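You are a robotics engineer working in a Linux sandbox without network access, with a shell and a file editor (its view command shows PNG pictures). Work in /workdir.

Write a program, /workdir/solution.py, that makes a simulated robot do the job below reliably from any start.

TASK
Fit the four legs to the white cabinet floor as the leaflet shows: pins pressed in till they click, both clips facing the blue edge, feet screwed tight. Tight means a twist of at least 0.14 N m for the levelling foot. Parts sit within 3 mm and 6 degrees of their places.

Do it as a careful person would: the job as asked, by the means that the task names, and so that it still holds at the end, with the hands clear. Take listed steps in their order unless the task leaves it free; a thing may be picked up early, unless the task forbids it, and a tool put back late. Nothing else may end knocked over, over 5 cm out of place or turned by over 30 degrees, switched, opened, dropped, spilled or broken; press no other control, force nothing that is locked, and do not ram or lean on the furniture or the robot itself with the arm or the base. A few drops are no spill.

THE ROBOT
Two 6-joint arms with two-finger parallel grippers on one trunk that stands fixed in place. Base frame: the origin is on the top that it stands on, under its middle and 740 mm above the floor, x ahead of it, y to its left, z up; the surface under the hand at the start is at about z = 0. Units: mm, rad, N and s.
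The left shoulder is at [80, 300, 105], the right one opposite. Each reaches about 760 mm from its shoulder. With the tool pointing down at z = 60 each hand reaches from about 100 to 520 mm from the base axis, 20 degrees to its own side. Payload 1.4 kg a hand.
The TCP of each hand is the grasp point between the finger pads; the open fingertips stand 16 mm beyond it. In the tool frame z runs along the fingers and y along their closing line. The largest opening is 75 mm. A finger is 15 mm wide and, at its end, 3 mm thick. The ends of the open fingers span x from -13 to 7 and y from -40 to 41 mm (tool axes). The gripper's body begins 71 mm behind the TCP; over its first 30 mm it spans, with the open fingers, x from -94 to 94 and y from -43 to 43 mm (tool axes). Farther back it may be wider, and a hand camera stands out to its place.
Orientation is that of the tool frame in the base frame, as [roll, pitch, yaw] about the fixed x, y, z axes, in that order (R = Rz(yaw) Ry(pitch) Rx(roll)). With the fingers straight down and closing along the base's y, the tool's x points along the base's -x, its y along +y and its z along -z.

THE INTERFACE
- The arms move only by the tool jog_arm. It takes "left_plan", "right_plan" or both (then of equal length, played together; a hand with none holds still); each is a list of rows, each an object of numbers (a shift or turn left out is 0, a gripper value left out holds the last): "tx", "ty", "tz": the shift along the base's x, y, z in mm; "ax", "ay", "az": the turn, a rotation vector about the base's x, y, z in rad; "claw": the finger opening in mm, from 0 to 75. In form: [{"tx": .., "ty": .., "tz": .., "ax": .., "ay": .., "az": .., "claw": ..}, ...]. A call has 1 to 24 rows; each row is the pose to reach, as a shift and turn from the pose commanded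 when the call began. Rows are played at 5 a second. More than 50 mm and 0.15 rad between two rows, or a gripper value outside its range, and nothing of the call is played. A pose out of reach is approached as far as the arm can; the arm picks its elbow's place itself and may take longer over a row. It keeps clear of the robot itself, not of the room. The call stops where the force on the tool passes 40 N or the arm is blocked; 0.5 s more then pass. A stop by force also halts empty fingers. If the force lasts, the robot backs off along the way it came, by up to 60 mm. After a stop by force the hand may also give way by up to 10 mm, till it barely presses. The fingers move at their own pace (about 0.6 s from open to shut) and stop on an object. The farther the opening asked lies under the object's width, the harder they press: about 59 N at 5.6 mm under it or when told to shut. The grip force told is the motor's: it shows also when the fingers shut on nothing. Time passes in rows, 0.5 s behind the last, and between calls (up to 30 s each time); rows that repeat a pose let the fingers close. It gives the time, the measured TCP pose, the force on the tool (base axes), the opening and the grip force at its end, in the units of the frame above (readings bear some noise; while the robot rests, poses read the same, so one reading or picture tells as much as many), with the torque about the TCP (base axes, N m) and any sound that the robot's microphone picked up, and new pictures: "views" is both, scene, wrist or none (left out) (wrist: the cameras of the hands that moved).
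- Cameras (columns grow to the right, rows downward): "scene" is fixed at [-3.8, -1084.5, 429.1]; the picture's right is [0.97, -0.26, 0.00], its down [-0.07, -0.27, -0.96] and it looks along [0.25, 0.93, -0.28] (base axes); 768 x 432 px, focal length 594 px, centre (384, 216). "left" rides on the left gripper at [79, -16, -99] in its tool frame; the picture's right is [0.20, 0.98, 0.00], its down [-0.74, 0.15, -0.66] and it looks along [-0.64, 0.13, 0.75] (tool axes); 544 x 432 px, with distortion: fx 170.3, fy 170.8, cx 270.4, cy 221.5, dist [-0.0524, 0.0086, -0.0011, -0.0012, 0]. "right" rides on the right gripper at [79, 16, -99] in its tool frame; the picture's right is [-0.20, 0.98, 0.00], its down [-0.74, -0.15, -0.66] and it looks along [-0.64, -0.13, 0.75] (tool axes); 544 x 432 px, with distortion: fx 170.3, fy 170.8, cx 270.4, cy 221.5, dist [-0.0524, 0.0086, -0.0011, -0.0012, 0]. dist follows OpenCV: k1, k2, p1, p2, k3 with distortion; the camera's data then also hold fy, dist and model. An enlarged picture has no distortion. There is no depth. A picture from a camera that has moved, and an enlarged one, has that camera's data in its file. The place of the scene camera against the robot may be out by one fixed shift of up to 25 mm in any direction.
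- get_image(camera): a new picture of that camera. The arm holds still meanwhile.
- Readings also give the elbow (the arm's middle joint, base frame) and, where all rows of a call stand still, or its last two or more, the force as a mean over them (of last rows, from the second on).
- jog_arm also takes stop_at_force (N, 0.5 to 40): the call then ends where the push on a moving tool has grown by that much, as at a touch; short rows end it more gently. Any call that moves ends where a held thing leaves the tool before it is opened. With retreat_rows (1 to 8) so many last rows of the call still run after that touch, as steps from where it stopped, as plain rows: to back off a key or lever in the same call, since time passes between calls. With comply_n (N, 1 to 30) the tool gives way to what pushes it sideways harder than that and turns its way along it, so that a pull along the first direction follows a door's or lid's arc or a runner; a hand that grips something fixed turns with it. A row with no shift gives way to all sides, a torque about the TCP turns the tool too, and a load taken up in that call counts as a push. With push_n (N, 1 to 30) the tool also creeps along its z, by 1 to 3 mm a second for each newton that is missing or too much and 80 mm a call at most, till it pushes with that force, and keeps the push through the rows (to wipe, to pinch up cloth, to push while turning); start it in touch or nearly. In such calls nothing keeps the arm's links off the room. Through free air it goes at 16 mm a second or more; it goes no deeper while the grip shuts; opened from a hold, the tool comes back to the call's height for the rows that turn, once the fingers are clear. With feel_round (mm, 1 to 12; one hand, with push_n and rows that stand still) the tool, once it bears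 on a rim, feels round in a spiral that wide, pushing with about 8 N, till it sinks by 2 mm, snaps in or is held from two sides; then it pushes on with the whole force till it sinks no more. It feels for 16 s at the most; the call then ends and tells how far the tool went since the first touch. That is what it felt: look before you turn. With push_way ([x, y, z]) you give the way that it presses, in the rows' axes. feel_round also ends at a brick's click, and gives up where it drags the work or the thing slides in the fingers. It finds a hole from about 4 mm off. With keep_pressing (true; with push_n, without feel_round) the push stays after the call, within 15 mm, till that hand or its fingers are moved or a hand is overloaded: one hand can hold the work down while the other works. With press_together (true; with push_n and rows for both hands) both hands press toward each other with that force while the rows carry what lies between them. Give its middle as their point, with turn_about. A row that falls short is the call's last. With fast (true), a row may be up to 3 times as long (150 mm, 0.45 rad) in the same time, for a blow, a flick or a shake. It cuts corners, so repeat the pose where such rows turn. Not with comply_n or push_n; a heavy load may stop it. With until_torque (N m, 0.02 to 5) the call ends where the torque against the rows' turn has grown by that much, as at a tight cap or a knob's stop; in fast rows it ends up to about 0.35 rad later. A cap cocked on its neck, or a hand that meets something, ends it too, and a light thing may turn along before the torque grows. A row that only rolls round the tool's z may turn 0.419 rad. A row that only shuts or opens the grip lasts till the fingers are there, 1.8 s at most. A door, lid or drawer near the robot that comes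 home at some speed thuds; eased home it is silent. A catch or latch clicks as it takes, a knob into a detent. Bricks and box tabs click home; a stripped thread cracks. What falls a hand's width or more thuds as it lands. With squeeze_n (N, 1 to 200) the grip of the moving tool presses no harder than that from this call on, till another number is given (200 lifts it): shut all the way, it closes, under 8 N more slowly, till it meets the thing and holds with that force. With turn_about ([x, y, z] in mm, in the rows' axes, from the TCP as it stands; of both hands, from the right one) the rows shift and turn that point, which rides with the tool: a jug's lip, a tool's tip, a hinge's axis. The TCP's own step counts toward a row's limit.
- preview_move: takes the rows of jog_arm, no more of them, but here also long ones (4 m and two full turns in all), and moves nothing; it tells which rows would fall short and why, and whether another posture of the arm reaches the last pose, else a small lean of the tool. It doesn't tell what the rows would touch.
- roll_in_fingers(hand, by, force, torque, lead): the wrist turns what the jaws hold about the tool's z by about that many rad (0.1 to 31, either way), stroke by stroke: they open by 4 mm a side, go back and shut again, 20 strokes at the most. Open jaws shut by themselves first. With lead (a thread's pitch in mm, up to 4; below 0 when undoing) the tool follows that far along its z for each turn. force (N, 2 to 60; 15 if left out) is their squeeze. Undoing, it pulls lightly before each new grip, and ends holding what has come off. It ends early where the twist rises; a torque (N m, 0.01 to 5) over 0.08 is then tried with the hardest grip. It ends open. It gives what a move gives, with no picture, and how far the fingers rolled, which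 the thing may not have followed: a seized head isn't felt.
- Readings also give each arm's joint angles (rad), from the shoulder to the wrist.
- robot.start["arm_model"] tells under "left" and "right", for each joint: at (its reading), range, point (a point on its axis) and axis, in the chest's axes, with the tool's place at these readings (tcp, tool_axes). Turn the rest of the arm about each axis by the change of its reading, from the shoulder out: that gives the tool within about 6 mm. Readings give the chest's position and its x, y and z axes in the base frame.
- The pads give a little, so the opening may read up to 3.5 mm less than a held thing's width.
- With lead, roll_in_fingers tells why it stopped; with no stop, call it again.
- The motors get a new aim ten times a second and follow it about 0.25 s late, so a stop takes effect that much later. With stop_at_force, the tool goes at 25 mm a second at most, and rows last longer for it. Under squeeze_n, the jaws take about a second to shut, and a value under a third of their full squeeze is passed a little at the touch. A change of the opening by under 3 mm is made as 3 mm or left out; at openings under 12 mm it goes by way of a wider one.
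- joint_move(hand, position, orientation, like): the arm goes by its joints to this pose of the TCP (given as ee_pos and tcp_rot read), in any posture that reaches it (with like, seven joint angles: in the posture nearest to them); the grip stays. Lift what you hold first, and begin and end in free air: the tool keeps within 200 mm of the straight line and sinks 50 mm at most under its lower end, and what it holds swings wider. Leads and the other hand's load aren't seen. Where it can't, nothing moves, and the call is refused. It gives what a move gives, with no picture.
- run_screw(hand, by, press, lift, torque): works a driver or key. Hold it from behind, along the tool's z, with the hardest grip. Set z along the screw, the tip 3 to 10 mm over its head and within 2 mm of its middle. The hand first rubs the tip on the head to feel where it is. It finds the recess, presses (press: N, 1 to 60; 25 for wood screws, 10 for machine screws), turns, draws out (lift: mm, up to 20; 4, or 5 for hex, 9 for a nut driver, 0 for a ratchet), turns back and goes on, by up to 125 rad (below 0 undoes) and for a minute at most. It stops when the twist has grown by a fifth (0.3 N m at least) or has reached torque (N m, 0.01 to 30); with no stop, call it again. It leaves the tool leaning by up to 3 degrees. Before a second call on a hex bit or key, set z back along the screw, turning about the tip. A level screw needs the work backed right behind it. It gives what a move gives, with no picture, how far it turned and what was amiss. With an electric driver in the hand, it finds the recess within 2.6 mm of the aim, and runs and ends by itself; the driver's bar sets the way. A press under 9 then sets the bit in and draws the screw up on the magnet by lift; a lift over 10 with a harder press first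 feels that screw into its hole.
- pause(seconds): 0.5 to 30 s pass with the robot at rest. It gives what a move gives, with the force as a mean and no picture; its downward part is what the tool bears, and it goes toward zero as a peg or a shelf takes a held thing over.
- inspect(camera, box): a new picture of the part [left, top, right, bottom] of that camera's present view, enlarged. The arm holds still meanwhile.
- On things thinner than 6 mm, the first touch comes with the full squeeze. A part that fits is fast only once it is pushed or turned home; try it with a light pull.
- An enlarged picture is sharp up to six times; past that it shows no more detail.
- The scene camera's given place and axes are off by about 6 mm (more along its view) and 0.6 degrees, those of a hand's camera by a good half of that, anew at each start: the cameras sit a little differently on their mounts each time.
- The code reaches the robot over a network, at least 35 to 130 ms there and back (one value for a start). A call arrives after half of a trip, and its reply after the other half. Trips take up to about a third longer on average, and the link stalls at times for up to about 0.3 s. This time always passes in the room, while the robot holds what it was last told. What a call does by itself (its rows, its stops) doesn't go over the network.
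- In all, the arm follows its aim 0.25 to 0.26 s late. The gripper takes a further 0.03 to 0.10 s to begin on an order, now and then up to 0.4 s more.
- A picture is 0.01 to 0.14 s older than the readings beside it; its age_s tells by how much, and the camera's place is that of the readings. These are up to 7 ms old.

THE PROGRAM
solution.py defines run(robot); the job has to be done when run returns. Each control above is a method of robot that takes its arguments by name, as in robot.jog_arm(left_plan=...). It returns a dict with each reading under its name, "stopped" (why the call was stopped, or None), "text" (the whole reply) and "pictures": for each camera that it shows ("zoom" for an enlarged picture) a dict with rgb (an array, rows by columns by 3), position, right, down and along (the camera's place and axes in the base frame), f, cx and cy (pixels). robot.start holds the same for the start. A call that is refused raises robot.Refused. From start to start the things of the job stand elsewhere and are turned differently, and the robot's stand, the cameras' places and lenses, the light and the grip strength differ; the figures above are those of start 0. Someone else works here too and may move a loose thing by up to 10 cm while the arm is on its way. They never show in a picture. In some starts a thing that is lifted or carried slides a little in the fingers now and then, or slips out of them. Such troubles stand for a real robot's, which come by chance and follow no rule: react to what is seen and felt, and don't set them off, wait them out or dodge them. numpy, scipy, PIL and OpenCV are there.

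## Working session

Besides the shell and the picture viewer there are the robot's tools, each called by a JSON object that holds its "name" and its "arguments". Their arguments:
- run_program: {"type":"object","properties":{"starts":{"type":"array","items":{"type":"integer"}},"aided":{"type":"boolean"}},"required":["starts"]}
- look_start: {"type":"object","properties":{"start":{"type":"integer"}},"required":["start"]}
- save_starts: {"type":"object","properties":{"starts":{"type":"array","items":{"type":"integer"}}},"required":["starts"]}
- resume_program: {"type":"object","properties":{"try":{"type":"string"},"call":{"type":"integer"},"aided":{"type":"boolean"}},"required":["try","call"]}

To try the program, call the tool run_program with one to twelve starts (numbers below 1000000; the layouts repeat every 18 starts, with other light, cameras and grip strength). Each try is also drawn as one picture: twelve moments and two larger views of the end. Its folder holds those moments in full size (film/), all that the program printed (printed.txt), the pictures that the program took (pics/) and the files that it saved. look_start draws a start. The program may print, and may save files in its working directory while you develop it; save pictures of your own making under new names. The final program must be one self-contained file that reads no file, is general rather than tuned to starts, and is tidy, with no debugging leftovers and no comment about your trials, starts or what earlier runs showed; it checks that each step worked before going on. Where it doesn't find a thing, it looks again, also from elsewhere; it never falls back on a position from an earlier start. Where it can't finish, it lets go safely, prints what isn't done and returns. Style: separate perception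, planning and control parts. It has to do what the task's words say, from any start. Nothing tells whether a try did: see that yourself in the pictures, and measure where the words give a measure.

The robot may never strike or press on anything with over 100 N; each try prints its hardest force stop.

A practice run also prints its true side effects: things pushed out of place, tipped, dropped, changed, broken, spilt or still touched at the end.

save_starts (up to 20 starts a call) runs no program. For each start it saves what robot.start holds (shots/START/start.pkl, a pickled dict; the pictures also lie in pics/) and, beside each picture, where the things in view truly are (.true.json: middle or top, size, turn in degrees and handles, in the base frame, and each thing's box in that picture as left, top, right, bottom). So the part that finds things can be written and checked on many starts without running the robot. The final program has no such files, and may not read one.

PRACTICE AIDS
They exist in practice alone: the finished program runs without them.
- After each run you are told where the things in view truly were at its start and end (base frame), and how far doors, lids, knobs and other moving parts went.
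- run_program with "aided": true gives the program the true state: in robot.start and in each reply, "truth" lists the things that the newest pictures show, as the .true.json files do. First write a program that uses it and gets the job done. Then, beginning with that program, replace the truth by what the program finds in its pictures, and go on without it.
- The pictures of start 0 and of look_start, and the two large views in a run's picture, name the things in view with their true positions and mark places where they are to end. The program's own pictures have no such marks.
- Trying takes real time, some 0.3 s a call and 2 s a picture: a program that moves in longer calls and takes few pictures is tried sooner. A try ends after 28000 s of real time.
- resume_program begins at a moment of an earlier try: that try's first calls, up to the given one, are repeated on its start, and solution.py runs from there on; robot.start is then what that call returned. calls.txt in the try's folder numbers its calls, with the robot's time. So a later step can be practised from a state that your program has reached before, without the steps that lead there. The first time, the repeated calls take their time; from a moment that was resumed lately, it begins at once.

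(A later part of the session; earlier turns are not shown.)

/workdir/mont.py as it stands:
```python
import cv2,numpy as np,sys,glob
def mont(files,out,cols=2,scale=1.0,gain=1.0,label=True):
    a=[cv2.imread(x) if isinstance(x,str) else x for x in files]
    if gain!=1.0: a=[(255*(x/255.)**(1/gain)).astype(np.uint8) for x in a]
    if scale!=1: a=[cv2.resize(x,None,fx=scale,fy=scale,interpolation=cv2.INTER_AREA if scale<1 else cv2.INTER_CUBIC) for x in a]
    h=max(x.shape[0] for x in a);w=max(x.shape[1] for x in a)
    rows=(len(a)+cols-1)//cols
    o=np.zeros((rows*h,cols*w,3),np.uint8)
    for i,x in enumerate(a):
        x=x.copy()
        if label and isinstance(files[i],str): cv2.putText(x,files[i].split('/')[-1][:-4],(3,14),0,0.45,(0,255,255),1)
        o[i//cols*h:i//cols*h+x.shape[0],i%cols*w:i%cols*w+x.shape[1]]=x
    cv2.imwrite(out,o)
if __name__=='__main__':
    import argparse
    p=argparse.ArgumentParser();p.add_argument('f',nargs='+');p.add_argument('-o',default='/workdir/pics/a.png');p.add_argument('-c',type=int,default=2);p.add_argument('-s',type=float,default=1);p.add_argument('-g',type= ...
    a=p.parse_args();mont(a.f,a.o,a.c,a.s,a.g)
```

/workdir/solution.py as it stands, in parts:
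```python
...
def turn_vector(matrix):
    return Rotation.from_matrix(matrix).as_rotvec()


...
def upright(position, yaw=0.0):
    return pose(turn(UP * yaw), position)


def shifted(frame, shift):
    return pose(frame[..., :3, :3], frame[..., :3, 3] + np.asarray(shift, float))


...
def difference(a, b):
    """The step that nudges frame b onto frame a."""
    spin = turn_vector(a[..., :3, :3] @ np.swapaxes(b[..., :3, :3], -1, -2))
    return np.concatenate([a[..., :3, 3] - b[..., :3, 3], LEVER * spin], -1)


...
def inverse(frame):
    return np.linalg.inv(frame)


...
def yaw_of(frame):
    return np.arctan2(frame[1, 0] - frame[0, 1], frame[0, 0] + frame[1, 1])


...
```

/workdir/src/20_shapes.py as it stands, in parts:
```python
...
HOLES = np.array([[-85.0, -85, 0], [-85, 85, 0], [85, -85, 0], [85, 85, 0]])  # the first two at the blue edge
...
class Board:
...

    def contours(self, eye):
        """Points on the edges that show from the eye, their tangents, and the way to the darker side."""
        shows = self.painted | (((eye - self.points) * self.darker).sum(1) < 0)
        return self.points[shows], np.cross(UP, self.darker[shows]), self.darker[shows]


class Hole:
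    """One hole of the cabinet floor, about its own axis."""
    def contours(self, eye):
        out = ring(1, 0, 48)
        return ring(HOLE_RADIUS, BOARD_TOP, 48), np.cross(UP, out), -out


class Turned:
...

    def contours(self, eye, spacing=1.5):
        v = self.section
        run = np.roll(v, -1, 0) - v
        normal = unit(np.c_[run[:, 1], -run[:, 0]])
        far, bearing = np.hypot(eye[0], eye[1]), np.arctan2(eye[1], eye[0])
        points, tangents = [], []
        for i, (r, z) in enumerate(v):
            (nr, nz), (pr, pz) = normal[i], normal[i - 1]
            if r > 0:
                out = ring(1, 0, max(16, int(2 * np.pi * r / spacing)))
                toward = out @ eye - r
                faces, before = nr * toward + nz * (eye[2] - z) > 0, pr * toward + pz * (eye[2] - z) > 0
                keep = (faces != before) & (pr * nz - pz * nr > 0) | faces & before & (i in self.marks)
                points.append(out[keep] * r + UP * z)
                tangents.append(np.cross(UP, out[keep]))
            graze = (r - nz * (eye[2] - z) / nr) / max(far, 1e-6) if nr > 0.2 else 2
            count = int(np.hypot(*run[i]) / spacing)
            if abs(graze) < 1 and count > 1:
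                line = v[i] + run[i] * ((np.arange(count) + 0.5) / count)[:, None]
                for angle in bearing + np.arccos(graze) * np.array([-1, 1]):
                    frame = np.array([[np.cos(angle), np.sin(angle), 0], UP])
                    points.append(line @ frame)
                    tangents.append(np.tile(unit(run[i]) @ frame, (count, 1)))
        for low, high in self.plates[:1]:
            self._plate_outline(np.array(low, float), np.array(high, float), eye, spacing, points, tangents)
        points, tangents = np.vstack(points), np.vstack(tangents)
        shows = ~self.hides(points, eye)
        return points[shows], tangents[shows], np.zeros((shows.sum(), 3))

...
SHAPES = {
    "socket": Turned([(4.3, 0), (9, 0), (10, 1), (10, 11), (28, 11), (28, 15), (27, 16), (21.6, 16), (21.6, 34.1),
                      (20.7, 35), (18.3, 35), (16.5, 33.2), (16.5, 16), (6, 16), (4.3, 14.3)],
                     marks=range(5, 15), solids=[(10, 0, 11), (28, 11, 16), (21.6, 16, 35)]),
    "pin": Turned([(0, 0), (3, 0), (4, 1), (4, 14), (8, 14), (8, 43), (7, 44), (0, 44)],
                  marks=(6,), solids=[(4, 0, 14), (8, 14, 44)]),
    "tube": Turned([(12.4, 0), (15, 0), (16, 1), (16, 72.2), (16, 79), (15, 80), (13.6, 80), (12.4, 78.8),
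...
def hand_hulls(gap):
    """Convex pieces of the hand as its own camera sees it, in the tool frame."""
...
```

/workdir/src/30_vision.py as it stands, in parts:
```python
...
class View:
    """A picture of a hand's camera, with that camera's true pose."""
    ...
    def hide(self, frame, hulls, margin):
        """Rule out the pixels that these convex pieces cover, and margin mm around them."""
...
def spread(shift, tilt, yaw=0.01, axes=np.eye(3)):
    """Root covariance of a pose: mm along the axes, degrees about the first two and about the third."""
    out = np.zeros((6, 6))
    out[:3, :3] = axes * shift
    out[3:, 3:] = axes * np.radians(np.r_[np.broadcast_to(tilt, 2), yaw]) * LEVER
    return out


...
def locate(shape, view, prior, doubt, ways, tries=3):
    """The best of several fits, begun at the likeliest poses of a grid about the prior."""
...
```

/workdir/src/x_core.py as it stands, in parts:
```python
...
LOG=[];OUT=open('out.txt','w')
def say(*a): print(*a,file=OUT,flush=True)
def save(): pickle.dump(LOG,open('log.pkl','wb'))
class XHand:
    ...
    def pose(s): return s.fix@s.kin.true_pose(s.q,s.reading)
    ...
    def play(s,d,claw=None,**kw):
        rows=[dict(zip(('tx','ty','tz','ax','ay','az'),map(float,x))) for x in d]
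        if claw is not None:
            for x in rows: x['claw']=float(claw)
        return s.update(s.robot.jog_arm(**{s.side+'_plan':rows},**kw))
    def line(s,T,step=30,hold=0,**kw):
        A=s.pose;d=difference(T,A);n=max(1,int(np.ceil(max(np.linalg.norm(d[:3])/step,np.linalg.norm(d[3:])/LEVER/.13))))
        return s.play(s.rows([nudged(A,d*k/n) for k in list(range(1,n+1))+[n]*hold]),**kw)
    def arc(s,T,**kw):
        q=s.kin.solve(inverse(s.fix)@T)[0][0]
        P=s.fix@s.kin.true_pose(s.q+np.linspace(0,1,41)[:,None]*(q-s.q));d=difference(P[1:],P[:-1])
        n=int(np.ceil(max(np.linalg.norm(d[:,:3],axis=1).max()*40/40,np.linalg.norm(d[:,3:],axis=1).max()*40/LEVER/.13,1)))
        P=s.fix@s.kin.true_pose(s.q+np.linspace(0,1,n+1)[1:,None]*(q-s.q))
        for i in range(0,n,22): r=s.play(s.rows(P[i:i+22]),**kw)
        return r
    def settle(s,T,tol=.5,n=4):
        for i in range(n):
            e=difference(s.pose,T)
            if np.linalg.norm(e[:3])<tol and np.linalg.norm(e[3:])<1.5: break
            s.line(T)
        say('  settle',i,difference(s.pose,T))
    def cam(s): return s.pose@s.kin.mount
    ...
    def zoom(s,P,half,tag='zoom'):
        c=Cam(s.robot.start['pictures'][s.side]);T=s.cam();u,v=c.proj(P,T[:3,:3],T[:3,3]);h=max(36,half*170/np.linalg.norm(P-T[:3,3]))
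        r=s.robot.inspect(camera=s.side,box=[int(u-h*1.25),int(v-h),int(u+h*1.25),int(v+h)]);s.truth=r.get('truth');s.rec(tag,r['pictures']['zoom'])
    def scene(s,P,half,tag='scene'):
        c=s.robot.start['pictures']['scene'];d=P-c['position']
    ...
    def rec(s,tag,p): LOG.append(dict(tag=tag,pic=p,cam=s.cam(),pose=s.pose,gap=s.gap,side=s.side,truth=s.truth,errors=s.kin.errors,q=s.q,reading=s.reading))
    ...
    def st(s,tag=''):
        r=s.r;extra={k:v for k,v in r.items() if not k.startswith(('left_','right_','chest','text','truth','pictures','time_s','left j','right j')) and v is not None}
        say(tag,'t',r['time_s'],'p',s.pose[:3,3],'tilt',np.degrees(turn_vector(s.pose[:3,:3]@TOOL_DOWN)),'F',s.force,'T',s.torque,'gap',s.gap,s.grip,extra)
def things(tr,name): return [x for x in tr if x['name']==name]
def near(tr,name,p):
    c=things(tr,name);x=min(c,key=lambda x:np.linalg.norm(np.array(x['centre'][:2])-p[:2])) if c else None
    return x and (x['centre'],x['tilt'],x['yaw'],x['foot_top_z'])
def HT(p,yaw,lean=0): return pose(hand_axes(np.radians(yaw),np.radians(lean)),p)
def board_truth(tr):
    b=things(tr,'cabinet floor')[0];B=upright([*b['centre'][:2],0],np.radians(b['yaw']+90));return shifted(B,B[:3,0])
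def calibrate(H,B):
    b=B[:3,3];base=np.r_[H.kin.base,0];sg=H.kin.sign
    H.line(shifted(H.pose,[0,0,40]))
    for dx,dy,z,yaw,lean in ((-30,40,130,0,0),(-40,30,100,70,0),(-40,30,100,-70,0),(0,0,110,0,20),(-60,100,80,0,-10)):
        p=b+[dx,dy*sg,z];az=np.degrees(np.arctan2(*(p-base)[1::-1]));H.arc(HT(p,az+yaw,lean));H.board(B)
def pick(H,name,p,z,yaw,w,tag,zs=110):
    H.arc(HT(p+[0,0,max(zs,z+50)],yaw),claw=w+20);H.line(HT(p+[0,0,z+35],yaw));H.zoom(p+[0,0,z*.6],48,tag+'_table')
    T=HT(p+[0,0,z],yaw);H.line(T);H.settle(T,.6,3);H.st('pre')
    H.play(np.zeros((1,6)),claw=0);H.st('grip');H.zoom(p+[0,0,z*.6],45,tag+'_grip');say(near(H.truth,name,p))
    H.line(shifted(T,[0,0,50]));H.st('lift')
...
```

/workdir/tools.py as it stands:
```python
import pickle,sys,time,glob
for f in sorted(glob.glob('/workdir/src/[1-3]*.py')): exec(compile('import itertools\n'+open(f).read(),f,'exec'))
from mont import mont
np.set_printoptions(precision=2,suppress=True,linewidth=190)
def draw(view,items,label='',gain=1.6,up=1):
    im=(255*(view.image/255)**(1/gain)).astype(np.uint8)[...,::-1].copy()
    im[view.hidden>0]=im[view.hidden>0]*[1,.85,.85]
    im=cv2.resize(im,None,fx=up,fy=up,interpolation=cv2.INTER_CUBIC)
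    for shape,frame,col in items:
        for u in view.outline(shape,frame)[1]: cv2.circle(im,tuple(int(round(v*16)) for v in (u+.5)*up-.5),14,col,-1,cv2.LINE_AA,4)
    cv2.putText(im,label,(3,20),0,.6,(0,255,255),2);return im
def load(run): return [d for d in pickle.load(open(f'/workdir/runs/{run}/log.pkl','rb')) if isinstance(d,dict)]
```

View /workdir/pics/a.png

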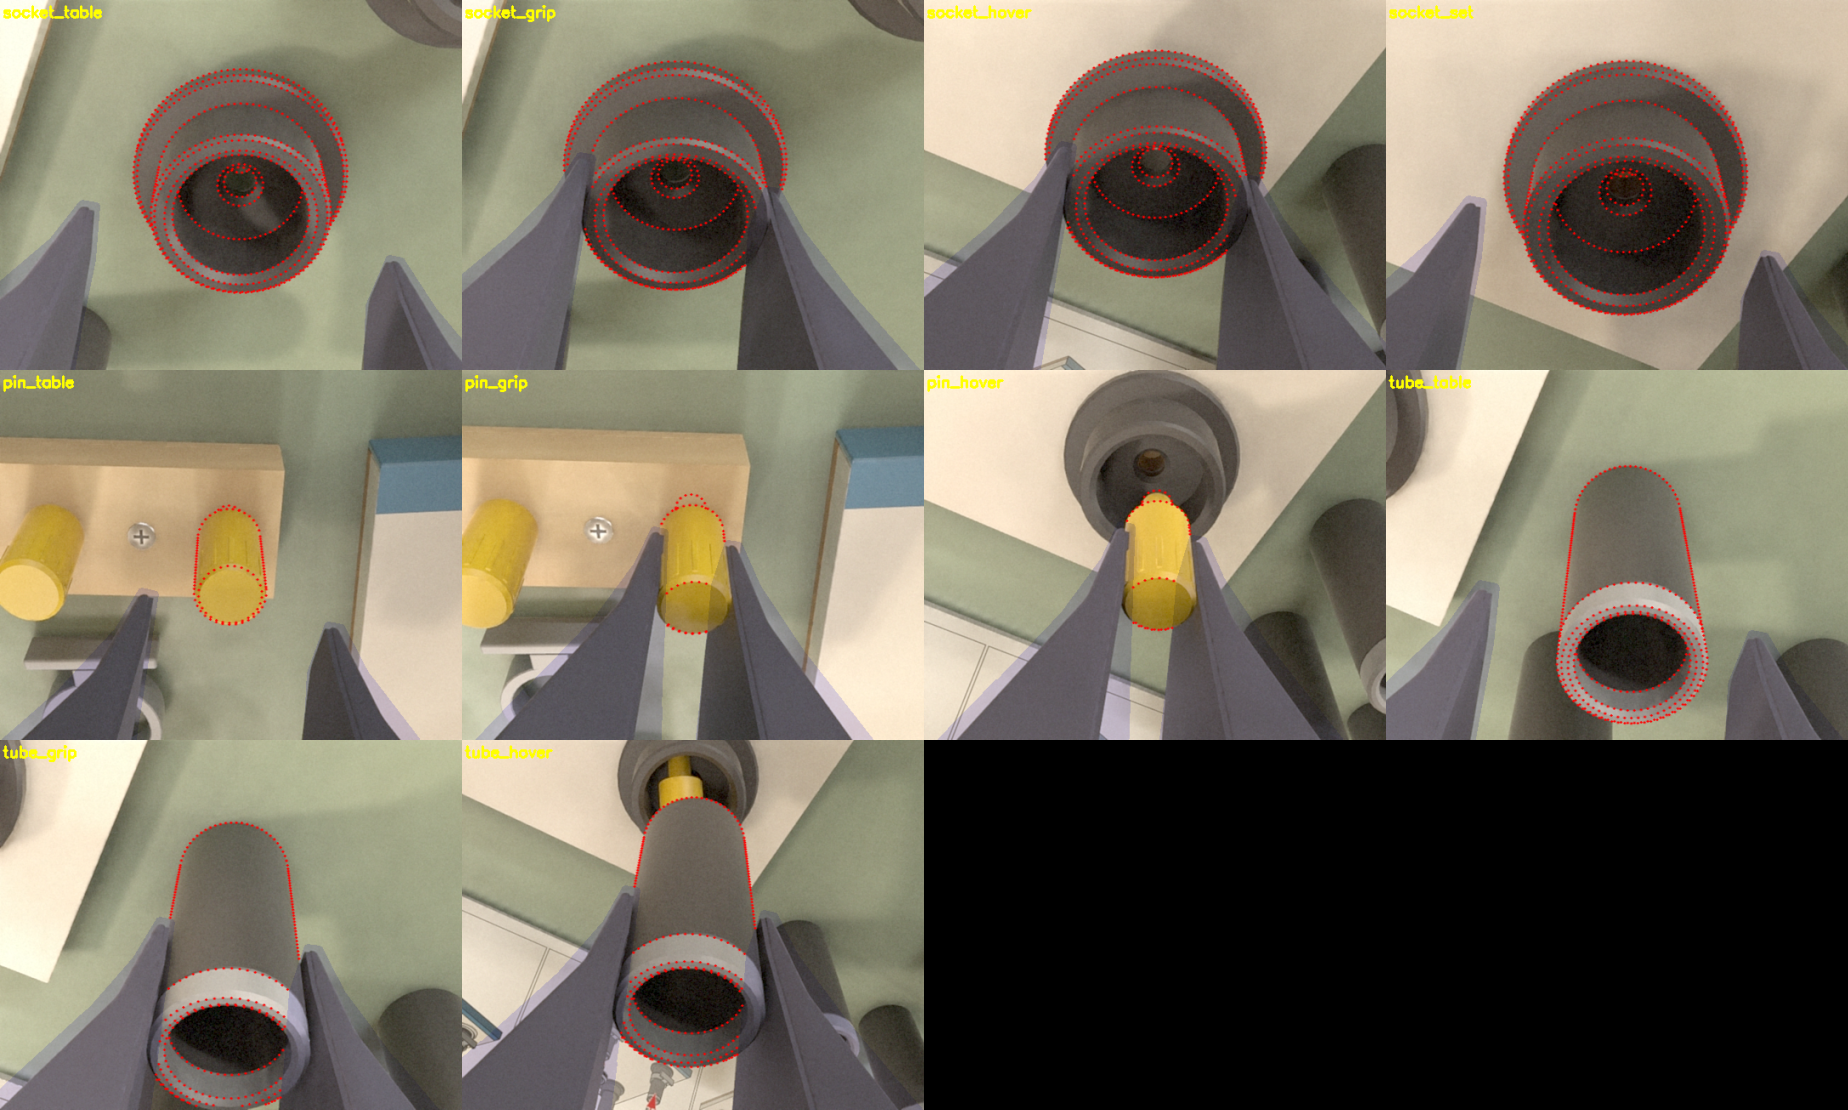

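```bash
cd /workdir; python - <<'E'
s=open('src/20_shapes.py').read()
s=s.replace('''(8, 14), (8, 43), (7, 44), (0, 44)],
                  marks=(6,),''','''(8, 14), (8, 28), (8.25, 29), (8.25, 42), (8, 43), (7, 44),
                   (0, 44)], marks=(9,),''')
s=s.replace("def contours(self, eye, spacing=1.5):\n        v = self.section","def contours(self, eye):\n        v, spacing = self.section, min(1.5, self.radius / 10)")
open('src/20_shapes.py','w').write(s)
s=open('src/x_core.py').read()
s=s.replace("s.truth=r.get('truth');s.rec(tag,r['pictures']['zoom'])\n    def scene","s.truth=r.get('truth');s.rec(tag,r['pictures']['zoom']);return View(r['pictures']['zoom'],s.cam()).hide(s.pose,hand_hulls(s.gap),.3)\n    def scene")
s=s[:s.index('def pick(')]+'''
NM={'socket':'leg socket','pin':'locking pin','tube':'leg tube','clip':'toe kick clip','foot':'levelling foot'}
E6=np.eye(6)
def note(shape,f,tag,ref=None):
    LOG[-1].setdefault('fits',[]).append((shape,f.frame));say('   fit',tag,f.frame[:3,3],np.degrees(turn_vector(f.frame[:3,:3])),'sup %.2f n %d'%(f.support,f.count),'' if ref is None else difference(f.frame,ref))
def tru(H,k,p):
    say('   truth',k,near(H.truth,NM[k],p),'board',things(H.truth,'cabinet floor')[0]['centre'],things(H.truth,'cabinet floor')[0]['yaw'])
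def pick(H,k,P,z,yaw,w,lean=0,zs=120):
    p=P[:3,3]*[1,1,0];S=SHAPES[k]
    H.arc(HT(p+[0,0,zs],yaw,lean),claw=min(75,w+20));H.line(HT(p+[0,0,max(z,S.height+P[2,3])+25],yaw,lean));v=H.zoom(P[:3,3]+[0,0,S.height/2],max(S.height*.7,38),k+'_table')
    f=locate(S,v,P,spread([5,5,1],.5,10 if k=='clip' else .01),list(E6[:2]*7)+([E6[5]*20] if k=='clip' else []));note(k,f,'table',P);P=f.frame
    T=HT([P[0,3],P[1,3],z],yaw,lean);H.line(T);H.settle(T,.8,3);G=inverse(H.pose)@P
    H.play(np.zeros((1,6)),claw=0);H.st('grip');H.line(shifted(T,[0,0,30]));H.st('lift');say('   G',G[:3,3]);return G
def measure(H,k,G,tk,TG,tag):
    S=SHAPES[k];P=H.pose@G;a=P[:3,3]+[0,0,S.height];b=TG[:3,3]+[0,0,18 if tk=='hole' else 80 if tk=='tube' else 11]
    v=H.zoom((a+b)/2,np.linalg.norm(a-b)*.3+32,tag);R=H.pose[:3,:3]
    f=locate(S,v,P,spread([2,1.5,1.5],[1,2],3 if k=='clip' else .01,R),[np.r_[R[:,i]*3,0,0,0] for i in range(3)]);note(k,f,'held',P);G=inverse(H.pose)@f.frame;say('   G',G[:3,3])
    v.hide(f.frame,S.hulls,1);TS=Hole() if tk=='hole' else SHAPES[tk]
    g=locate(TS,v,TG,spread([4,4,1.5],.5),E6[:2]*5);note(tk,g,'target',TG)
    return G,g.frame
def goal(H,G,TG,z,yaw=None):
    P=H.pose@G;return upright(TG[:3,3]+[0,0,z],yaw_of(P) if yaw is None else yaw)@inverse(G)
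def push(H,n,rows=3,**kw):
    H.play(np.zeros((rows,6)),push_n=n,push_way=[0,0,-1],**kw);H.st(' push%d'%n)
def release(H,w):
    H.play(np.zeros((1,6)),claw=min(75,w+16));H.st('open')
'''
open('src/x_core.py','w').write(s)
E
cat > mkx.sh <<'E'
cat vis0.py src/[1-3]*.py src/x_core.py exp.py > solution.py
E
cat > exp.py <<'E'
def run(robot):
    H=XHand(robot,'left');tr=robot.start['truth'];B=board_truth(tr);calibrate(H,B)
    say('errors',list(H.kin.errors.round(3)))
    try:
        HO=B@pose(position=HOLES[1]);h=HO[:3,3];yaw=20
        def P(k,i):
            t=things(tr,NM[k])[i];F=upright([*t['centre'][:2],t['foot_top_z'][0]],np.radians(t['yaw']+90));return shifted(F,F[:3,0]*3) if k=='clip' else F
        def fit(k,G,tk,TG,zc,w,forces,y=yaw,ky=None):
            H.line(shifted(H.pose,[0,0,135-H.pose[2,3]]))
            H.arc(HT([h[0],h[1],max(135,zc+TG[2,3]+G[2,3]+12)],y));H.line(goal(H,G,TG,zc+14,ky));G,TG=measure(H,k,G,tk,TG,k+'_hover')
            T=goal(H,G,TG,zc+3,ky);H.line(T);H.settle(T,.4,4);H.st('near')
            for n in forces:
                push(H,n);say('     part at',(H.pose@G)[:3,3]-TG[:3,3])
            H.zoom(H.pose[:3,3]-[0,0,20],50,k+'_in');tru(H,k,h)
            return G,TG
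        def leave(k,w,z):
            release(H,w);H.line(shifted(H.pose,[0,0,z-H.pose[2,3]]));H.st('up');H.zoom(h+[0,0,55],60,k+'_set');tru(H,k,h)
        G=pick(H,'socket',P('socket',3),34,yaw,43);fit('socket',G,'hole',HO,18,43,(6,12));leave('socket',43,80)
        SO=shifted(HO,[0,0,7])
        G=pick(H,'pin',P('pin',0),44,-10,16);fit('pin',G,'socket',SO,16,16,(5,10,15,20,25,30));leave('pin',16,90)
        G=pick(H,'tube',P('tube',0),66,yaw,32);fit('tube',G,'socket',SO,46,32,(5,10,15,20,25,30));leave('tube',32,135)
    finally: save()
E
sh mkx.sh
cat > showlog.py <<'E'
from tools import *
L=[d for d in load(sys.argv[1]) if d['tag']!='wide']
sel=[int(x) for x in sys.argv[4].split(',')] if len(sys.argv)>4 else range(len(L))
ims=[]
for i in sel:
    d=L[i];v=View(d['pic'],d['cam'])
    im=draw(v,[(Hole() if k=='hole' else SHAPES[k],f,c) for (k,f),c in zip(d.get('fits',[]),((0,0,255),(0,255,0)))],f"{i} {d['tag']}")
    ims.append(im[:,112:656] if im.shape[1]>600 else im)
mont(ims,'/workdir/pics/a.png',int(sys.argv[2]),float(sys.argv[3]))
E
```

```text
(no output)
```

{"name": "run_program", "arguments": {"starts": [10], "aided": true}}

```text
start 10: the program ran to its end; ended at 89 s after 91 calls; force stops 2, the hardest at 47 N; side effects: none; picture: runs/010_start10/film.png
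truly, at the start (base frame, mm): cabinet floor middle [300.0, 365.0, 9.0], turned -86.0 degrees; leg socket middle [100.0, 457.0, 18.0], turned -73.0 degrees; leg tube middle [370.0, 541.0, 40.0], turned -92.0 degrees; toe kick clip middle [264.0, 143.0, 7.0], turned -88.0 degrees; leg socket middle [118.0, 608.0, 18.0], turned -86.0 degrees; leg tube middle [385.0, 632.0, 40.0], turned -101.0 degrees; toe kick clip middle [259.0, 52.0, 7.0], turned -93.0 degrees; leg socket middle [205.0, 565.0, 18.0], turned -105.0 degrees; leg tube middle [429.0, 556.0, 40.0], turned -71.0 degrees; leg socket middle [283.0, 557.0, 18.0], turned -81.0 degrees; leg tube middle [445.0, 639.0, 40.0], turned -89.0 degrees; locking pin middle [195.0, 184.0, 27.0], turned -90.0 degrees; levelling foot middle [342.0, 160.0, 19.0], turned -101.0 degrees; locking pin middle [195.0, 138.0, 27.0], turned -90.0 degrees; levelling foot middle [351.0, 65.0, 19.0], turned -102.0 degrees; locking pin middle [195.0, 92.0, 27.0], turned -90.0 degrees
truly, at the end (base frame, mm): cabinet floor middle [300.0, 365.0, 9.0], turned -86.0 degrees; leg socket middle [100.0, 457.0, 18.0], turned -73.0 degrees; leg tube middle [388.0, 557.0, 40.0], turned -81.0 degrees; toe kick clip middle [264.0, 143.0, 7.0], turned -88.0 degrees; leg socket middle [118.0, 608.0, 18.0], turned -86.0 degrees; leg tube middle [385.0, 632.0, 40.0], turned -101.0 degrees; toe kick clip middle [259.0, 52.0, 7.0], turned -93.0 degrees; leg socket middle [203.0, 565.0, 18.0], turned -106.0 degrees; leg tube middle [429.0, 556.0, 40.0], turned -71.0 degrees; leg socket middle [250.0, 574.0, 25.0], turned 165.0 degrees; leg tube middle [445.0, 639.0, 40.0], turned -89.0 degrees; locking pin middle [197.0, 476.0, 26.0], turned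 115.0 degrees; locking pin middle [195.0, 138.0, 27.0], turned -90.0 degrees; locking pin middle [195.0, 92.0, 27.0], turned -90.0 degrees; levelling foot middle [420.0, 157.0, 19.0], turned -118.0 degrees; locking pin middle [195.0, 46.0, 27.0], turned -90.0 degrees
```

```bash
cd /workdir; grep -v '^  board' runs/010_start10/out.txt | cut -c1-230 | head -50; python showlog.py 010_start10 4 0.7
```

```text
unreachable [397.09 296.32 149.37]
errors [np.float64(1.327), np.float64(0.335), np.float64(1.76), np.float64(11.281), np.float64(1.102), np.float64(-1.48), np.float64(0.157), np.float64(0.005), np.float64(1.894), np.float64(2.094), np.float64(-3.921), np.float64(-
   fit table [283.41 558.78  -0.16] [0.24 0.05 9.  ] sup 0.64 n 424 [ 0.41  1.78 -0.16  0.82  0.23 -0.  ]
  settle 2 [ 1.46 -1.57  3.91 -2.11 -3.77 -0.48]
grip t 22.3 p [285.31 556.03  38.38] tilt [-0.02 -1.21 19.88] F [1.3 0.  9.1] T [-0.26 -0.05 -0.06] gap 42.2 55.8 {'stops so far': '1, the hardest at 40 N'}
lift t 23.1 p [280.59 560.97  50.68] tilt [ 0.94  1.02 20.48] F [-3.1 -4.4  0. ] T [ 0.01 -0.13 -0.04] gap 42.2 56.3 {'stops so far': '1, the hardest at 40 N'}
   G [ 1.38  2.59 38.02]
   fit held [212.04 443.72  31.52] [ 0.31 -0.28  9.4 ] sup 0.72 n 404 [ 0.81 -1.63 -1.29 -1.37  0.78 -0.04]
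   G [ 1.22  0.79 39.34]
   fit target [205.28 438.93   0.  ] [0. 0. 4.] sup 0.00 n 0 [-5. -5.  0.  0.  0.  0.]
  settle 3 [-0.62 -0.16 -0.07  0.48  0.28 -0.06]
near t 31.2 p [205.13 438.75  60.29] tilt [-0.53 -1.23 20.26] F [-0.8  0.6 -1. ] T [ 0.02 -0.01 -0.02] gap 42.2 55.7 {'stops so far': '1, the hardest at 40 N'}
 push6 t 32.4 p [205.52 438.97  56.65] tilt [-0.31 -1.48 20.27] F [0.5 1.7 3.8] T [-0.09 -0.01 -0.02] gap 42.2 56.1 {'stops so far': '1, the hardest at 40 N'}
     part at [-0.15  0.33 17.28]
 push12 t 33.5 p [205.43 438.97  56.34] tilt [-0.31 -1.48 20.27] F [ 0.4  2.  11.2] T [-0.18  0.06 -0.01] gap 42.2 56.5 {'stops so far': '1, the hardest at 40 N'}
     part at [-0.24  0.33 16.98]
   truth socket ([204.0, 439.0, 36.0], 0, -81.0, [18.0, 53.0]) board [300.0, 365.0, 9.0] -86.0
open t 34.6 p [203.87 437.47  48.49] tilt [-0.96 -0.79 20.41] F [0.3 1.  0.2] T [-0.08  0.08 -0.02] gap 59.2 0.1 {'stops so far': '1, the hardest at 40 N'}
up t 35.6 p [205.66 437.85  76.27] tilt [-0.78 -1.04 20.36] F [-1.5 -0.2 -0.8] T [ 0.03 -0.04  0.  ] gap 59.2 0.1 {'stops so far': '1, the hardest at 40 N'}
   truth socket ([204.0, 439.0, 36.0], 0, -81.0, [18.0, 53.0]) board [300.0, 365.0, 9.0] -86.0
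   fit table [191.89 183.33   5.5 ] [-0.45  0.1  -0.  ] sup 0.55 n 104 [-3.11 -0.67  0.5  -1.56  0.36 -0.  ]
  settle 2 [-0.46  0.43 -0.05 -0.03 -0.49 -0.57]
grip t 43.2 p [191.53 183.68  43.01] tilt [  0.12  -0.03 -10.33] F [-1.2  0.3 -0.6] T [ 0.   -0.03  0.02] gap 15.0 56.3 {'stops so far': '1, the hardest at 40 N'}
lift t 44.2 p [192.08 183.21  73.36] tilt [-0.11 -0.26 -9.82] F [-1.1  0.5 -1.2] T [-0.04  0.    0.  ] gap 15.0 56.2 {'stops so far': '1, the hardest at 40 N'}
   G [-0.43 -0.35 38.45]
   fit held [211.2  445.63  40.52] [ 0.58  0.2  30.01] sup 0.78 n 65 [-0.45  0.57  0.67  1.16  2.07  0.03]
   G [-0.21  0.35 37.79]
   fit target [207.43 443.58   8.73] [0.85 0.49 4.  ] sup 0.29 n 162 [-2.84 -0.35  1.73  2.9   1.8  -0.  ]
  settle 3 [ 1.92  2.74  1.41  3.21 -2.14  0.16]
near t 53.2 p [208.89 445.81  66.92] tilt [ 0.87 -1.37 19.89] F [ 1.6  1.1 10.2] T [-0.1   0.    0.05] gap 14.6 55.7 {'stops so far': '1, the hardest at 40 N'}
 push5 t 54.4 p [209.27 445.53  66.93] tilt [ 0.87 -1.38 19.77] F [1.1 1.9 8.9] T [-0.07 -0.09  0.03] gap 14.6 56.0 {'stops so far': '1, the hardest at 40 N'}
     part at [ 2.7   3.06 20.43]
 push10 t 55.5 p [209.37 445.72  66.81] tilt [ 0.98 -1.36 19.77] F [ 2.6  1.7 12.1] T [-0.12 -0.01 -0.03] gap 14.6 56.0 {'stops so far': '1, the hardest at 40 N'}
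     part at [ 2.77  3.33 20.32]
 push15 t 56.7 p [209.57 446.07  66.38] tilt [ 0.99 -1.41 19.78] F [ 2.1  3.  13. ] T [-0.12  0.02  0.01] gap 14.6 56.3 {'stops so far': '1, the hardest at 40 N'}
     part at [ 3.02  3.69 19.88]
 push20 t 57.9 p [210.25 446.67  65.82] tilt [ 1.19 -1.61 19.67] F [ 3.6  3.8 19.3] T [-0.19  0.03 -0.02] gap 14.6 56.4 {'stops so far': '1, the hardest at 40 N'}
     part at [ 3.8   4.44 19.33]
 push25 t 59.0 p [208.74 445.5   64.32] tilt [ 1.18 -1.43 19.78] F [ 1.4  1.8 23.6] T [-0.19  0.05  0.02] gap 14.6 55.8 {'stops so far': '1, the hardest at 40 N'}
     part at [ 2.17  3.24 17.83]
 push30 t 60.2 p [208.59 445.76  62.89] tilt [ 1.28 -1.36 19.89] F [ 2.1  1.9 27.4] T [-0.25  0.11  0.02] gap 14.6 55.3 {'stops so far': '1, the hardest at 40 N'}
     part at [ 1.96  3.56 16.4 ]
   truth pin ([212.0, 447.0, 52.0], 3, -59.0, [29.0, 74.0]) board [300.0, 365.0, 9.0] -86.0
open t 61.1 p [210.39 446.46  62.24] tilt [ 1.43 -2.26 19.71] F [0.7 1.  0.7] T [-0.03  0.    0.  ] gap 22.1 0.0 {'stopped': 'stopped in row 1 (left hand): the force on the tool passed its limit at 47 N (the readings are from afte
up t 61.9 p [208.55 444.4   83.19] tilt [ 0.89 -1.43 19.78] F [ 0.6 -1.4 -1.3] T [-0.02 -0.04  0.  ] gap 22.1 0.1 {'stops so far': '2, the hardest at 47 N'}
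   truth pin ([204.0, 440.0, 73.0], 20, -46.0, [50.0, 97.0]) board [300.0, 365.0, 9.0] -86.0
   fit table [363.43 546.22   0.06] [-0.24 -0.23 -2.  ] sup 0.10 n 38 [-6.57  5.22  0.06 -0.85 -0.78 -0.  ]
  settle 2 [-2.61 -3.76 52.2   5.79 -7.32 -0.05]
grip t 70.8 p [365.14 546.17 113.32] tilt [ 1.98 -3.45 19.87] F [-0.1 -0.4  3.9] T [-0.03 -0.01 -0.01] gap 15.0 56.1 {'stops so far': '4, the hardest at 47 N'}
lift t 71.7 p [365.72 546.75 111.97] tilt [ 0.91 -1.96 20.13] F [-4.6 -4.7  7.9] T [ 0.06 -0.06  0.09] gap 15.0 55.8 {'stops so far': '4, the hardest at 47 N'}
```

View /workdir/pics/a.png

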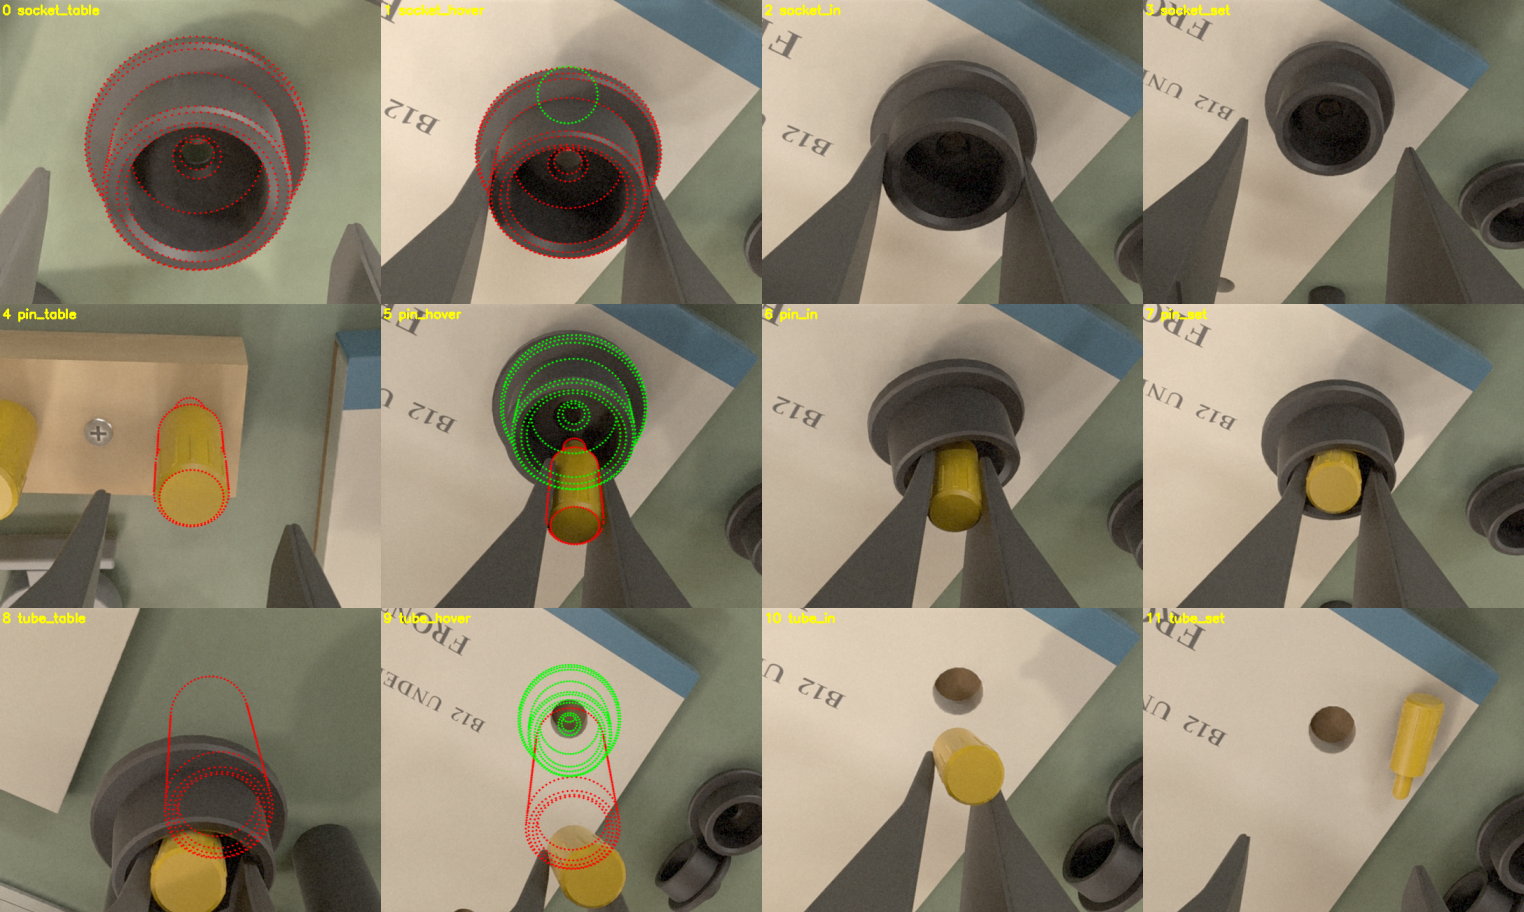

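```bash
cd /workdir; python - <<'E'
s=open('src/x_core.py').read()
s=s.replace("note(tk,g,'target',TG)\n","note(tk,g,'target',TG);assert g.support>.4 and f.support>.4\n")
s=s.replace("note(k,f,'table',P);","note(k,f,'table',P);assert f.support>.4;")
s=s.replace("if not k.startswith(('left_',","if not k.startswith(('stops so','left_',")
s=s.replace("""def release(H,w):
    H.play(np.zeros((1,6)),claw=min(75,w+16));H.st('open')""","""def release(H,w):
    H.play(np.zeros((1,6)),claw=min(75,w));H.st('open')
def relax(H):
    H.play(np.zeros((5,6)),comply_n=1);H.st('relax')
def keep(**kw): pickle.dump(kw,open('state.pkl','wb'))""")
open('src/x_core.py','w').write(s)
E
cat > exp.py <<'E'
def run(robot):
    H=XHand(robot,'left');tr=robot.start['truth'];B=board_truth(tr);calibrate(H,B)
    keep(errors=H.kin.errors,B=B,tr=tr)
    try:
        HO=B@pose(position=HOLES[1]);h=HO[:3,3];yaw=20
        def P(k,i):
            t=things(tr,NM[k])[i];F=upright([*t['centre'][:2],t['foot_top_z'][0]],np.radians(t['yaw']+90));return shifted(F,F[:3,0]*3) if k=='clip' else F
        def fit(k,G,tk,TG,zc,forces,y=yaw,ky=None,beyond=0):
            H.line(shifted(H.pose,[0,0,135-H.pose[2,3]]))
            H.arc(HT([h[0],h[1],max(135,zc+TG[2,3]+G[2,3]+12)],y));T=goal(H,G,TG,zc+14,ky);H.line(shifted(T,-beyond*T[:3,0]));G,TG=measure(H,k,G,tk,TG,k+'_hover')
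            if beyond: H.line(goal(H,G,TG,zc+10,ky))
            T=goal(H,G,TG,zc+3,ky);H.line(T);H.settle(T,.4,4);H.st('near')
            for n in forces:
                push(H,n);say('     part at',(H.pose@G)[:3,3]-TG[:3,3])
            H.zoom(H.pose[:3,3]-[0,0,20],50,k+'_in');tru(H,k,h)
            return G,TG
        def leave(k,w,z):
            release(H,w);H.line(shifted(H.pose,[0,0,z-H.pose[2,3]]));H.st('up');H.zoom(h+[0,0,55],60,k+'_set');tru(H,k,h)
        G=pick(H,'socket',P('socket',2),35,60,43);fit('socket',G,'hole',HO,18,(6,12),beyond=28);relax(H);leave('socket',56,80)
        SO=shifted(HO,[0,0,7])
        G=pick(H,'pin',P('pin',0),50,-10,16);fit('pin',G,'socket',SO,16,(5,10,15,20,25,30));push(H,1,5);leave('pin',21,90)
        G=pick(H,'tube',P('tube',0),66,yaw,32);fit('tube',G,'socket',SO,46,(5,10,15,20,25,30));relax(H);leave('tube',45,135)
    finally: save()
E
sh mkx.sh
```

```text
(no output)
```

{"name": "run_program", "arguments": {"starts": [10], "aided": true}}

```text
start 10: the program ran to its end; ended at 91 s after 92 calls; force stops 0; side effects: none; picture: runs/011_start10/film.png
truly, at the start (base frame, mm): cabinet floor middle [300.0, 365.0, 9.0], turned -86.0 degrees; leg socket middle [100.0, 457.0, 18.0], turned -73.0 degrees; leg tube middle [370.0, 541.0, 40.0], turned -92.0 degrees; toe kick clip middle [264.0, 143.0, 7.0], turned -88.0 degrees; leg socket middle [118.0, 608.0, 18.0], turned -86.0 degrees; leg tube middle [385.0, 632.0, 40.0], turned -101.0 degrees; toe kick clip middle [259.0, 52.0, 7.0], turned -93.0 degrees; leg socket middle [205.0, 565.0, 18.0], turned -105.0 degrees; leg tube middle [429.0, 556.0, 40.0], turned -71.0 degrees; leg socket middle [283.0, 557.0, 18.0], turned -81.0 degrees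; leg tube middle [445.0, 639.0, 40.0], turned -89.0 degrees; locking pin middle [195.0, 184.0, 27.0], turned -90.0 degrees; levelling foot middle [342.0, 160.0, 19.0], turned -101.0 degrees; locking pin middle [195.0, 138.0, 27.0], turned -90.0 degrees; levelling foot middle [351.0, 65.0, 19.0], turned -102.0 degrees; locking pin middle [195.0, 92.0, 27.0], turned -90.0 degrees
truly, at the end (base frame, mm): cabinet floor middle [301.0, 366.0, 9.0], turned -86.0 degrees; leg socket middle [100.0, 457.0, 18.0], turned -73.0 degrees; leg tube middle [211.0, 445.0, 63.0], turned -92.0 degrees; toe kick clip middle [264.0, 143.0, 7.0], turned -88.0 degrees; leg socket middle [118.0, 608.0, 18.0], turned -86.0 degrees; leg tube middle [385.0, 632.0, 40.0], turned -101.0 degrees; toe kick clip middle [259.0, 52.0, 7.0], turned -93.0 degrees; leg socket middle [211.0, 445.0, 25.0], turned -142.0 degrees; leg tube middle [429.0, 556.0, 40.0], turned -71.0 degrees; leg socket middle [283.0, 557.0, 18.0], turned -81.0 degrees; leg tube middle [445.0, 639.0, 40.0], turned -89.0 degrees; locking pin middle [195.0, 138.0, 27.0], turned -90.0 degrees; locking pin middle [195.0, 92.0, 27.0], turned -90.0 degrees; levelling foot middle [420.0, 157.0, 19.0], turned -118.0 degrees; locking pin middle [195.0, 46.0, 27.0], turned -90.0 degrees; levelling foot middle [507.0, 113.0, 19.0], turned -107.0 degrees
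```

```bash
cd /workdir; grep -v '^  board' runs/011_start10/out.txt | cut -c1-200 ; python showlog.py 011_start10 4 0.6
```

```text
unreachable [397.09 296.32 149.37]
   fit table [204.99 567.63   0.66] [  0.38   0.18 -15.  ] sup 0.70 n 465 [-0.01  2.63  0.66  1.39  0.45 -0.  ]
  settle 1 [-0.18 -0.06 -0.11 -0.3  -0.4  -1.06]
grip t 20.7 p [204.79 567.4   34.82] tilt [-0.08  0.12 59.81] F [0.3 1.  0.5] T [-0.03 -0.02 -0.04] gap 42.2 55.5 {}
lift t 21.7 p [205.62 567.63  59.05] tilt [-0.27  0.48 59.91] F [-1.9 -3.2 -1.4] T [ 0.02 -0.03 -0.01] gap 42.2 56.5 {}
   G [-0.16 -0.04 34.23]
   fit held [237.23 455.09  34.78] [  0.36  -0.51 -54.67] sup 0.70 n 367 [-0.34  0.05  0.88 -1.24 -0.69 -0.  ]
   G [ 0.14  0.12 33.34]
   fit target [210.17 443.42   2.27] [ 0.06 -0.07  4.  ] sup 0.81 n 39 [-0.1  -0.51  2.27  0.21 -0.24  0.  ]
  settle 3 [-0.47 -0.45 -0.65 -0.01  0.53 -0.18]
near t 31.0 p [210.06 443.01  55.97] tilt [-0.09  0.5  19.94] F [-0.9 -0.6 -0.7] T [ 0.   -0.01 -0.04] gap 42.2 56.1 {}
 push6 t 32.1 p [212.58 446.26  50.99] tilt [ 0.09  0.02 19.96] F [0.7 0.4 3.8] T [-0.02  0.04  0.  ] gap 42.2 56.3 {}
     part at [ 2.22  2.95 15.37]
 push12 t 33.3 p [212.39 446.44  50.48] tilt [ 0.08  0.01 19.96] F [ 1.5  1.3 11.4] T [-0.04 -0.05 -0.02] gap 42.2 56.4 {}
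     part at [ 2.04  3.13 14.86]
   truth socket ([212.0, 445.0, 35.0], 0, -145.0, [18.0, 53.0]) board [300.0, 365.0, 9.0] -86.0
relax t 34.9 p [212.4  446.44  50.58] tilt [ 0.1  -0.1  19.96] F [ 1.9  0.3 11.3] T [-0.12 -0.02  0.02] gap 42.2 56.1 {}
open t 35.7 p [212.   445.96  44.13] tilt [-0.1   0.39 19.94] F [0.8 1.  1.9] T [-0.05  0.05 -0.01] gap 56.1 0.0 {}
up t 36.7 p [211.35 444.6   73.21] tilt [-0.18  0.66 19.93] F [ 0.6  0.4 -2.9] T [ 0.03 -0.07 -0.01] gap 56.1 0.0 {}
   truth socket ([210.0, 444.0, 25.0], 0, -141.0, [7.0, 42.0]) board [300.0, 365.0, 9.0] -86.0
   fit table [191.97 182.96   5.5 ] [-0.58  0.07 -0.  ] sup 0.54 n 103 [-3.03 -1.04  0.5  -2.03  0.25 -0.  ]
  settle 2 [-0.46  0.38 -0.46  1.03  0.71 -0.03]
grip t 43.6 p [191.79 183.39  49.53] tilt [  0.27   0.23 -10.01] F [ 0.4  0.1 -0.3] T [ 0.01  0.01 -0.01] gap 15.0 56.2 {}
lift t 44.6 p [189.85 183.6   78.87] tilt [  0.2   -0.   -10.13] F [ 0.1  0.5 -1.5] T [-0.01 -0.01 -0.02] gap 15.0 56.2 {}
   G [-0.71 -0.49 44.04]
   fit held [210.   444.74  39.47] [ 0.14  0.52 29.91] sup 0.80 n 79 [-0.92  0.22  0.19  1.64  3.09  0.01]
   G [ 0.08  0.03 43.85]
   fit target [210.6  445.33   6.4 ] [0.24 0.01 4.  ] sup 0.68 n 375 [ 0.32  1.4  -0.6   0.84  0.08  0.  ]
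  settle 3 [ 1.45  1.3   0.16 -0.33 -1.87 -0.48]
near t 53.2 p [211.87 446.46  69.41] tilt [-0.02 -0.89 19.76] F [3.4 1.6 0.7] T [0.05 0.07 0.08] gap 15.0 56.2 {}
 push5 t 54.4 p [210.33 445.35  63.87] tilt [-0.12 -0.74 19.75] F [ 0.7 -0.8  2.2] T [0.02 0.02 0.02] gap 15.0 56.1 {}
     part at [ 0.22  0.03 13.62]
 push10 t 55.5 p [210.29 445.01  59.94] tilt [-0.02 -0.95 19.59] F [2.3 1.3 7.2] T [-0.04  0.08 -0.05] gap 15.0 55.9 {}
     part at [ 0.33 -0.21  9.7 ]
 push15 t 56.7 p [209.8  445.2   57.11] tilt [-0.02 -1.01 19.65] F [ 1.3  0.4 12.3] T [-0.09  0.05 -0.02] gap 15.0 56.0 {}
     part at [-0.12 -0.01  6.87]
 push20 t 58.0 p [209.49 444.9   55.51] tilt [ 0.26 -1.19 19.72] F [-2.5 -1.3 16. ] T [-0.11 -0.07 -0.05] gap 15.0 56.0 {}
     part at [-0.34 -0.08  5.27]
 push25 t 59.1 p [209.99 444.73  51.61] tilt [ 0.15 -1.21 19.77] F [ 1.   0.6 21.9] T [-0.21  0.12 -0.05] gap 15.0 56.6 {'heard': 'snap'}
     part at [ 0.19 -0.33  1.37]
 push30 t 60.3 p [208.6  444.03  50.01] tilt [ 0.1  -0.93 19.76] F [-1.1 -1.4 27.6] T [-0.31  0.17  0.01] gap 15.0 55.7 {}
     part at [-1.4  -1.11 -0.23]
   truth pin ([210.0, 444.0, 31.0], 1, -60.0, [9.0, 53.0]) board [301.0, 366.0, 9.0] -86.0
 push1 t 61.9 p [209.7  445.15  52.52] tilt [ 0.25 -1.07 19.88] F [-1.8 -1.   6.7] T [-0.07  0.16 -0.01] gap 15.0 56.1 {}
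open t 62.9 p [210.22 445.43  50.44] tilt [-0.07 -0.6  19.86] F [-0.3  0.   3.3] T [-0.03  0.09 -0.02] gap 20.7 0.1 {}
up t 63.8 p [211.21 445.72  81.59] tilt [-0.13 -0.56 19.92] F [3.3 1.5 0.4] T [0.04 0.05 0.07] gap 20.7 0.1 {}
   truth pin ([211.0, 445.0, 31.0], 1, -60.0, [9.0, 53.0]) board [301.0, 366.0, 9.0] -86.0
   fit table [372.17 541.23   1.28] [ 0.34 -0.21 -2.  ] sup 0.67 n 261 [ 2.17  0.23  1.28  1.17 -0.76 -0.  ]
  settle 2 [-0.63 -0.76  0.35  0.24 -0.49  0.26]
grip t 71.1 p [372.25 541.57  67.67] tilt [ 0.16 -0.48 20.14] F [-1.1 -1.3  0.8] T [ 0.02  0.02 -0.01] gap 30.6 56.6 {}
lift t 71.8 p [371.86 540.07  94.9 ] tilt [-0.06 -0.01 19.67] F [-6.9 -5.1 -3.5] T [ 0.04 -0.03 -0.02] gap 30.6 56.3 {}
   G [-0.67  0.48 65.07]
unreachable [371.86 540.07 135.  ]
   fit held [208.39 443.81  64.9 ] [-0.19  0.33 -2.12] sup 0.79 n 203 [-2.15 -1.09 -1.7  -0.77  1.77 -0.01]
   G [ 1.72  0.2  66.77]
   fit target [212.52 445.89   5.91] [ 0.07 -0.17  4.  ] sup 0.66 n 290 [ 2.25  1.95 -1.09  0.28 -0.6   0.  ]
  settle 3 [ 1.09  0.53 -0.43  0.59 -0.22  0.67]
near t 80.0 p [214.79 446.87 121.26] tilt [ 0.04 -0.51 20.15] F [3.1 1.8 1.4] T [0.02 0.06 0.06] gap 30.6 56.2 {}
 push5 t 81.1 p [215.05 446.36 113.97] tilt [ 0.1  -0.5  20.03] F [ 0.2  0.6 -0.3] T [0.02 0.02 0.  ] gap 30.6 56.3 {}
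     part at [ 1.4   0.28 41.27]
 push10 t 82.3 p [213.78 445.2  103.24] tilt [ 0.07 -0.39 19.97] F [-0.3  0.7  0.4] T [-0.01  0.01  0.  ] gap 30.6 56.0 {}
     part at [ 0.01 -0.92 30.54]
 push15 t 83.5 p [213.77 445.11  89.19] tilt [ 0.1  -0.56 19.98] F [0.2 0.7 5.9] T [-0.08  0.11 -0.05] gap 30.6 55.8 {}
     part at [ 0.18 -0.95 16.5 ]
 push20 t 84.6 p [213.22 444.82  88.62] tilt [ 0.44 -0.78 19.93] F [ 1.4  2.1 16.6] T [-0.31  0.19 -0.03] gap 30.6 56.1 {}
     part at [-0.18 -0.81 15.93]
 push25 t 85.8 p [212.8  444.66  88.31] tilt [ 0.72 -1.08 20.  ] F [ 2.7  2.1 22.5] T [-0.36  0.27 -0.02] gap 30.6 56.4 {}
     part at [-0.32 -0.59 15.61]
 push30 t 87.0 p [210.8  443.44  86.76] tilt [ 0.79 -1.12 20.01] F [ 0.6  1.  26.7] T [-0.45  0.3   0.01] gap 30.6 55.8 {}
     part at [-2.28 -1.72 14.06]
   truth tube ([211.0, 444.0, 63.0], 1, -92.0, [23.0, 104.0]) board [301.0, 366.0, 9.0] -86.0
relax t 88.6 p [210.8  443.44  86.76] tilt [ 0.79 -1.12 20.01] F [ 0.4  0.3 26.1] T [-0.5   0.31  0.01] gap 30.6 55.7 {}
open t 89.5 p [211.93 443.09  59.76] tilt [-0.03  0.23 19.95] F [-0.5  0.4  0.6] T [-0.02  0.06  0.01] gap 44.5 0.0 {}
up t 90.7 p [214.22 445.24 128.52] tilt [ 0.32 -0.21 20.19] F [-2.4 -1.9 -3. ] T [ 0.07 -0.03 -0.02] gap 44.5 0.1 {}
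   truth tube ([211.0, 445.0, 63.0], 0, -92.0, [23.0, 103.0]) board [301.0, 366.0, 9.0] -86.0
```

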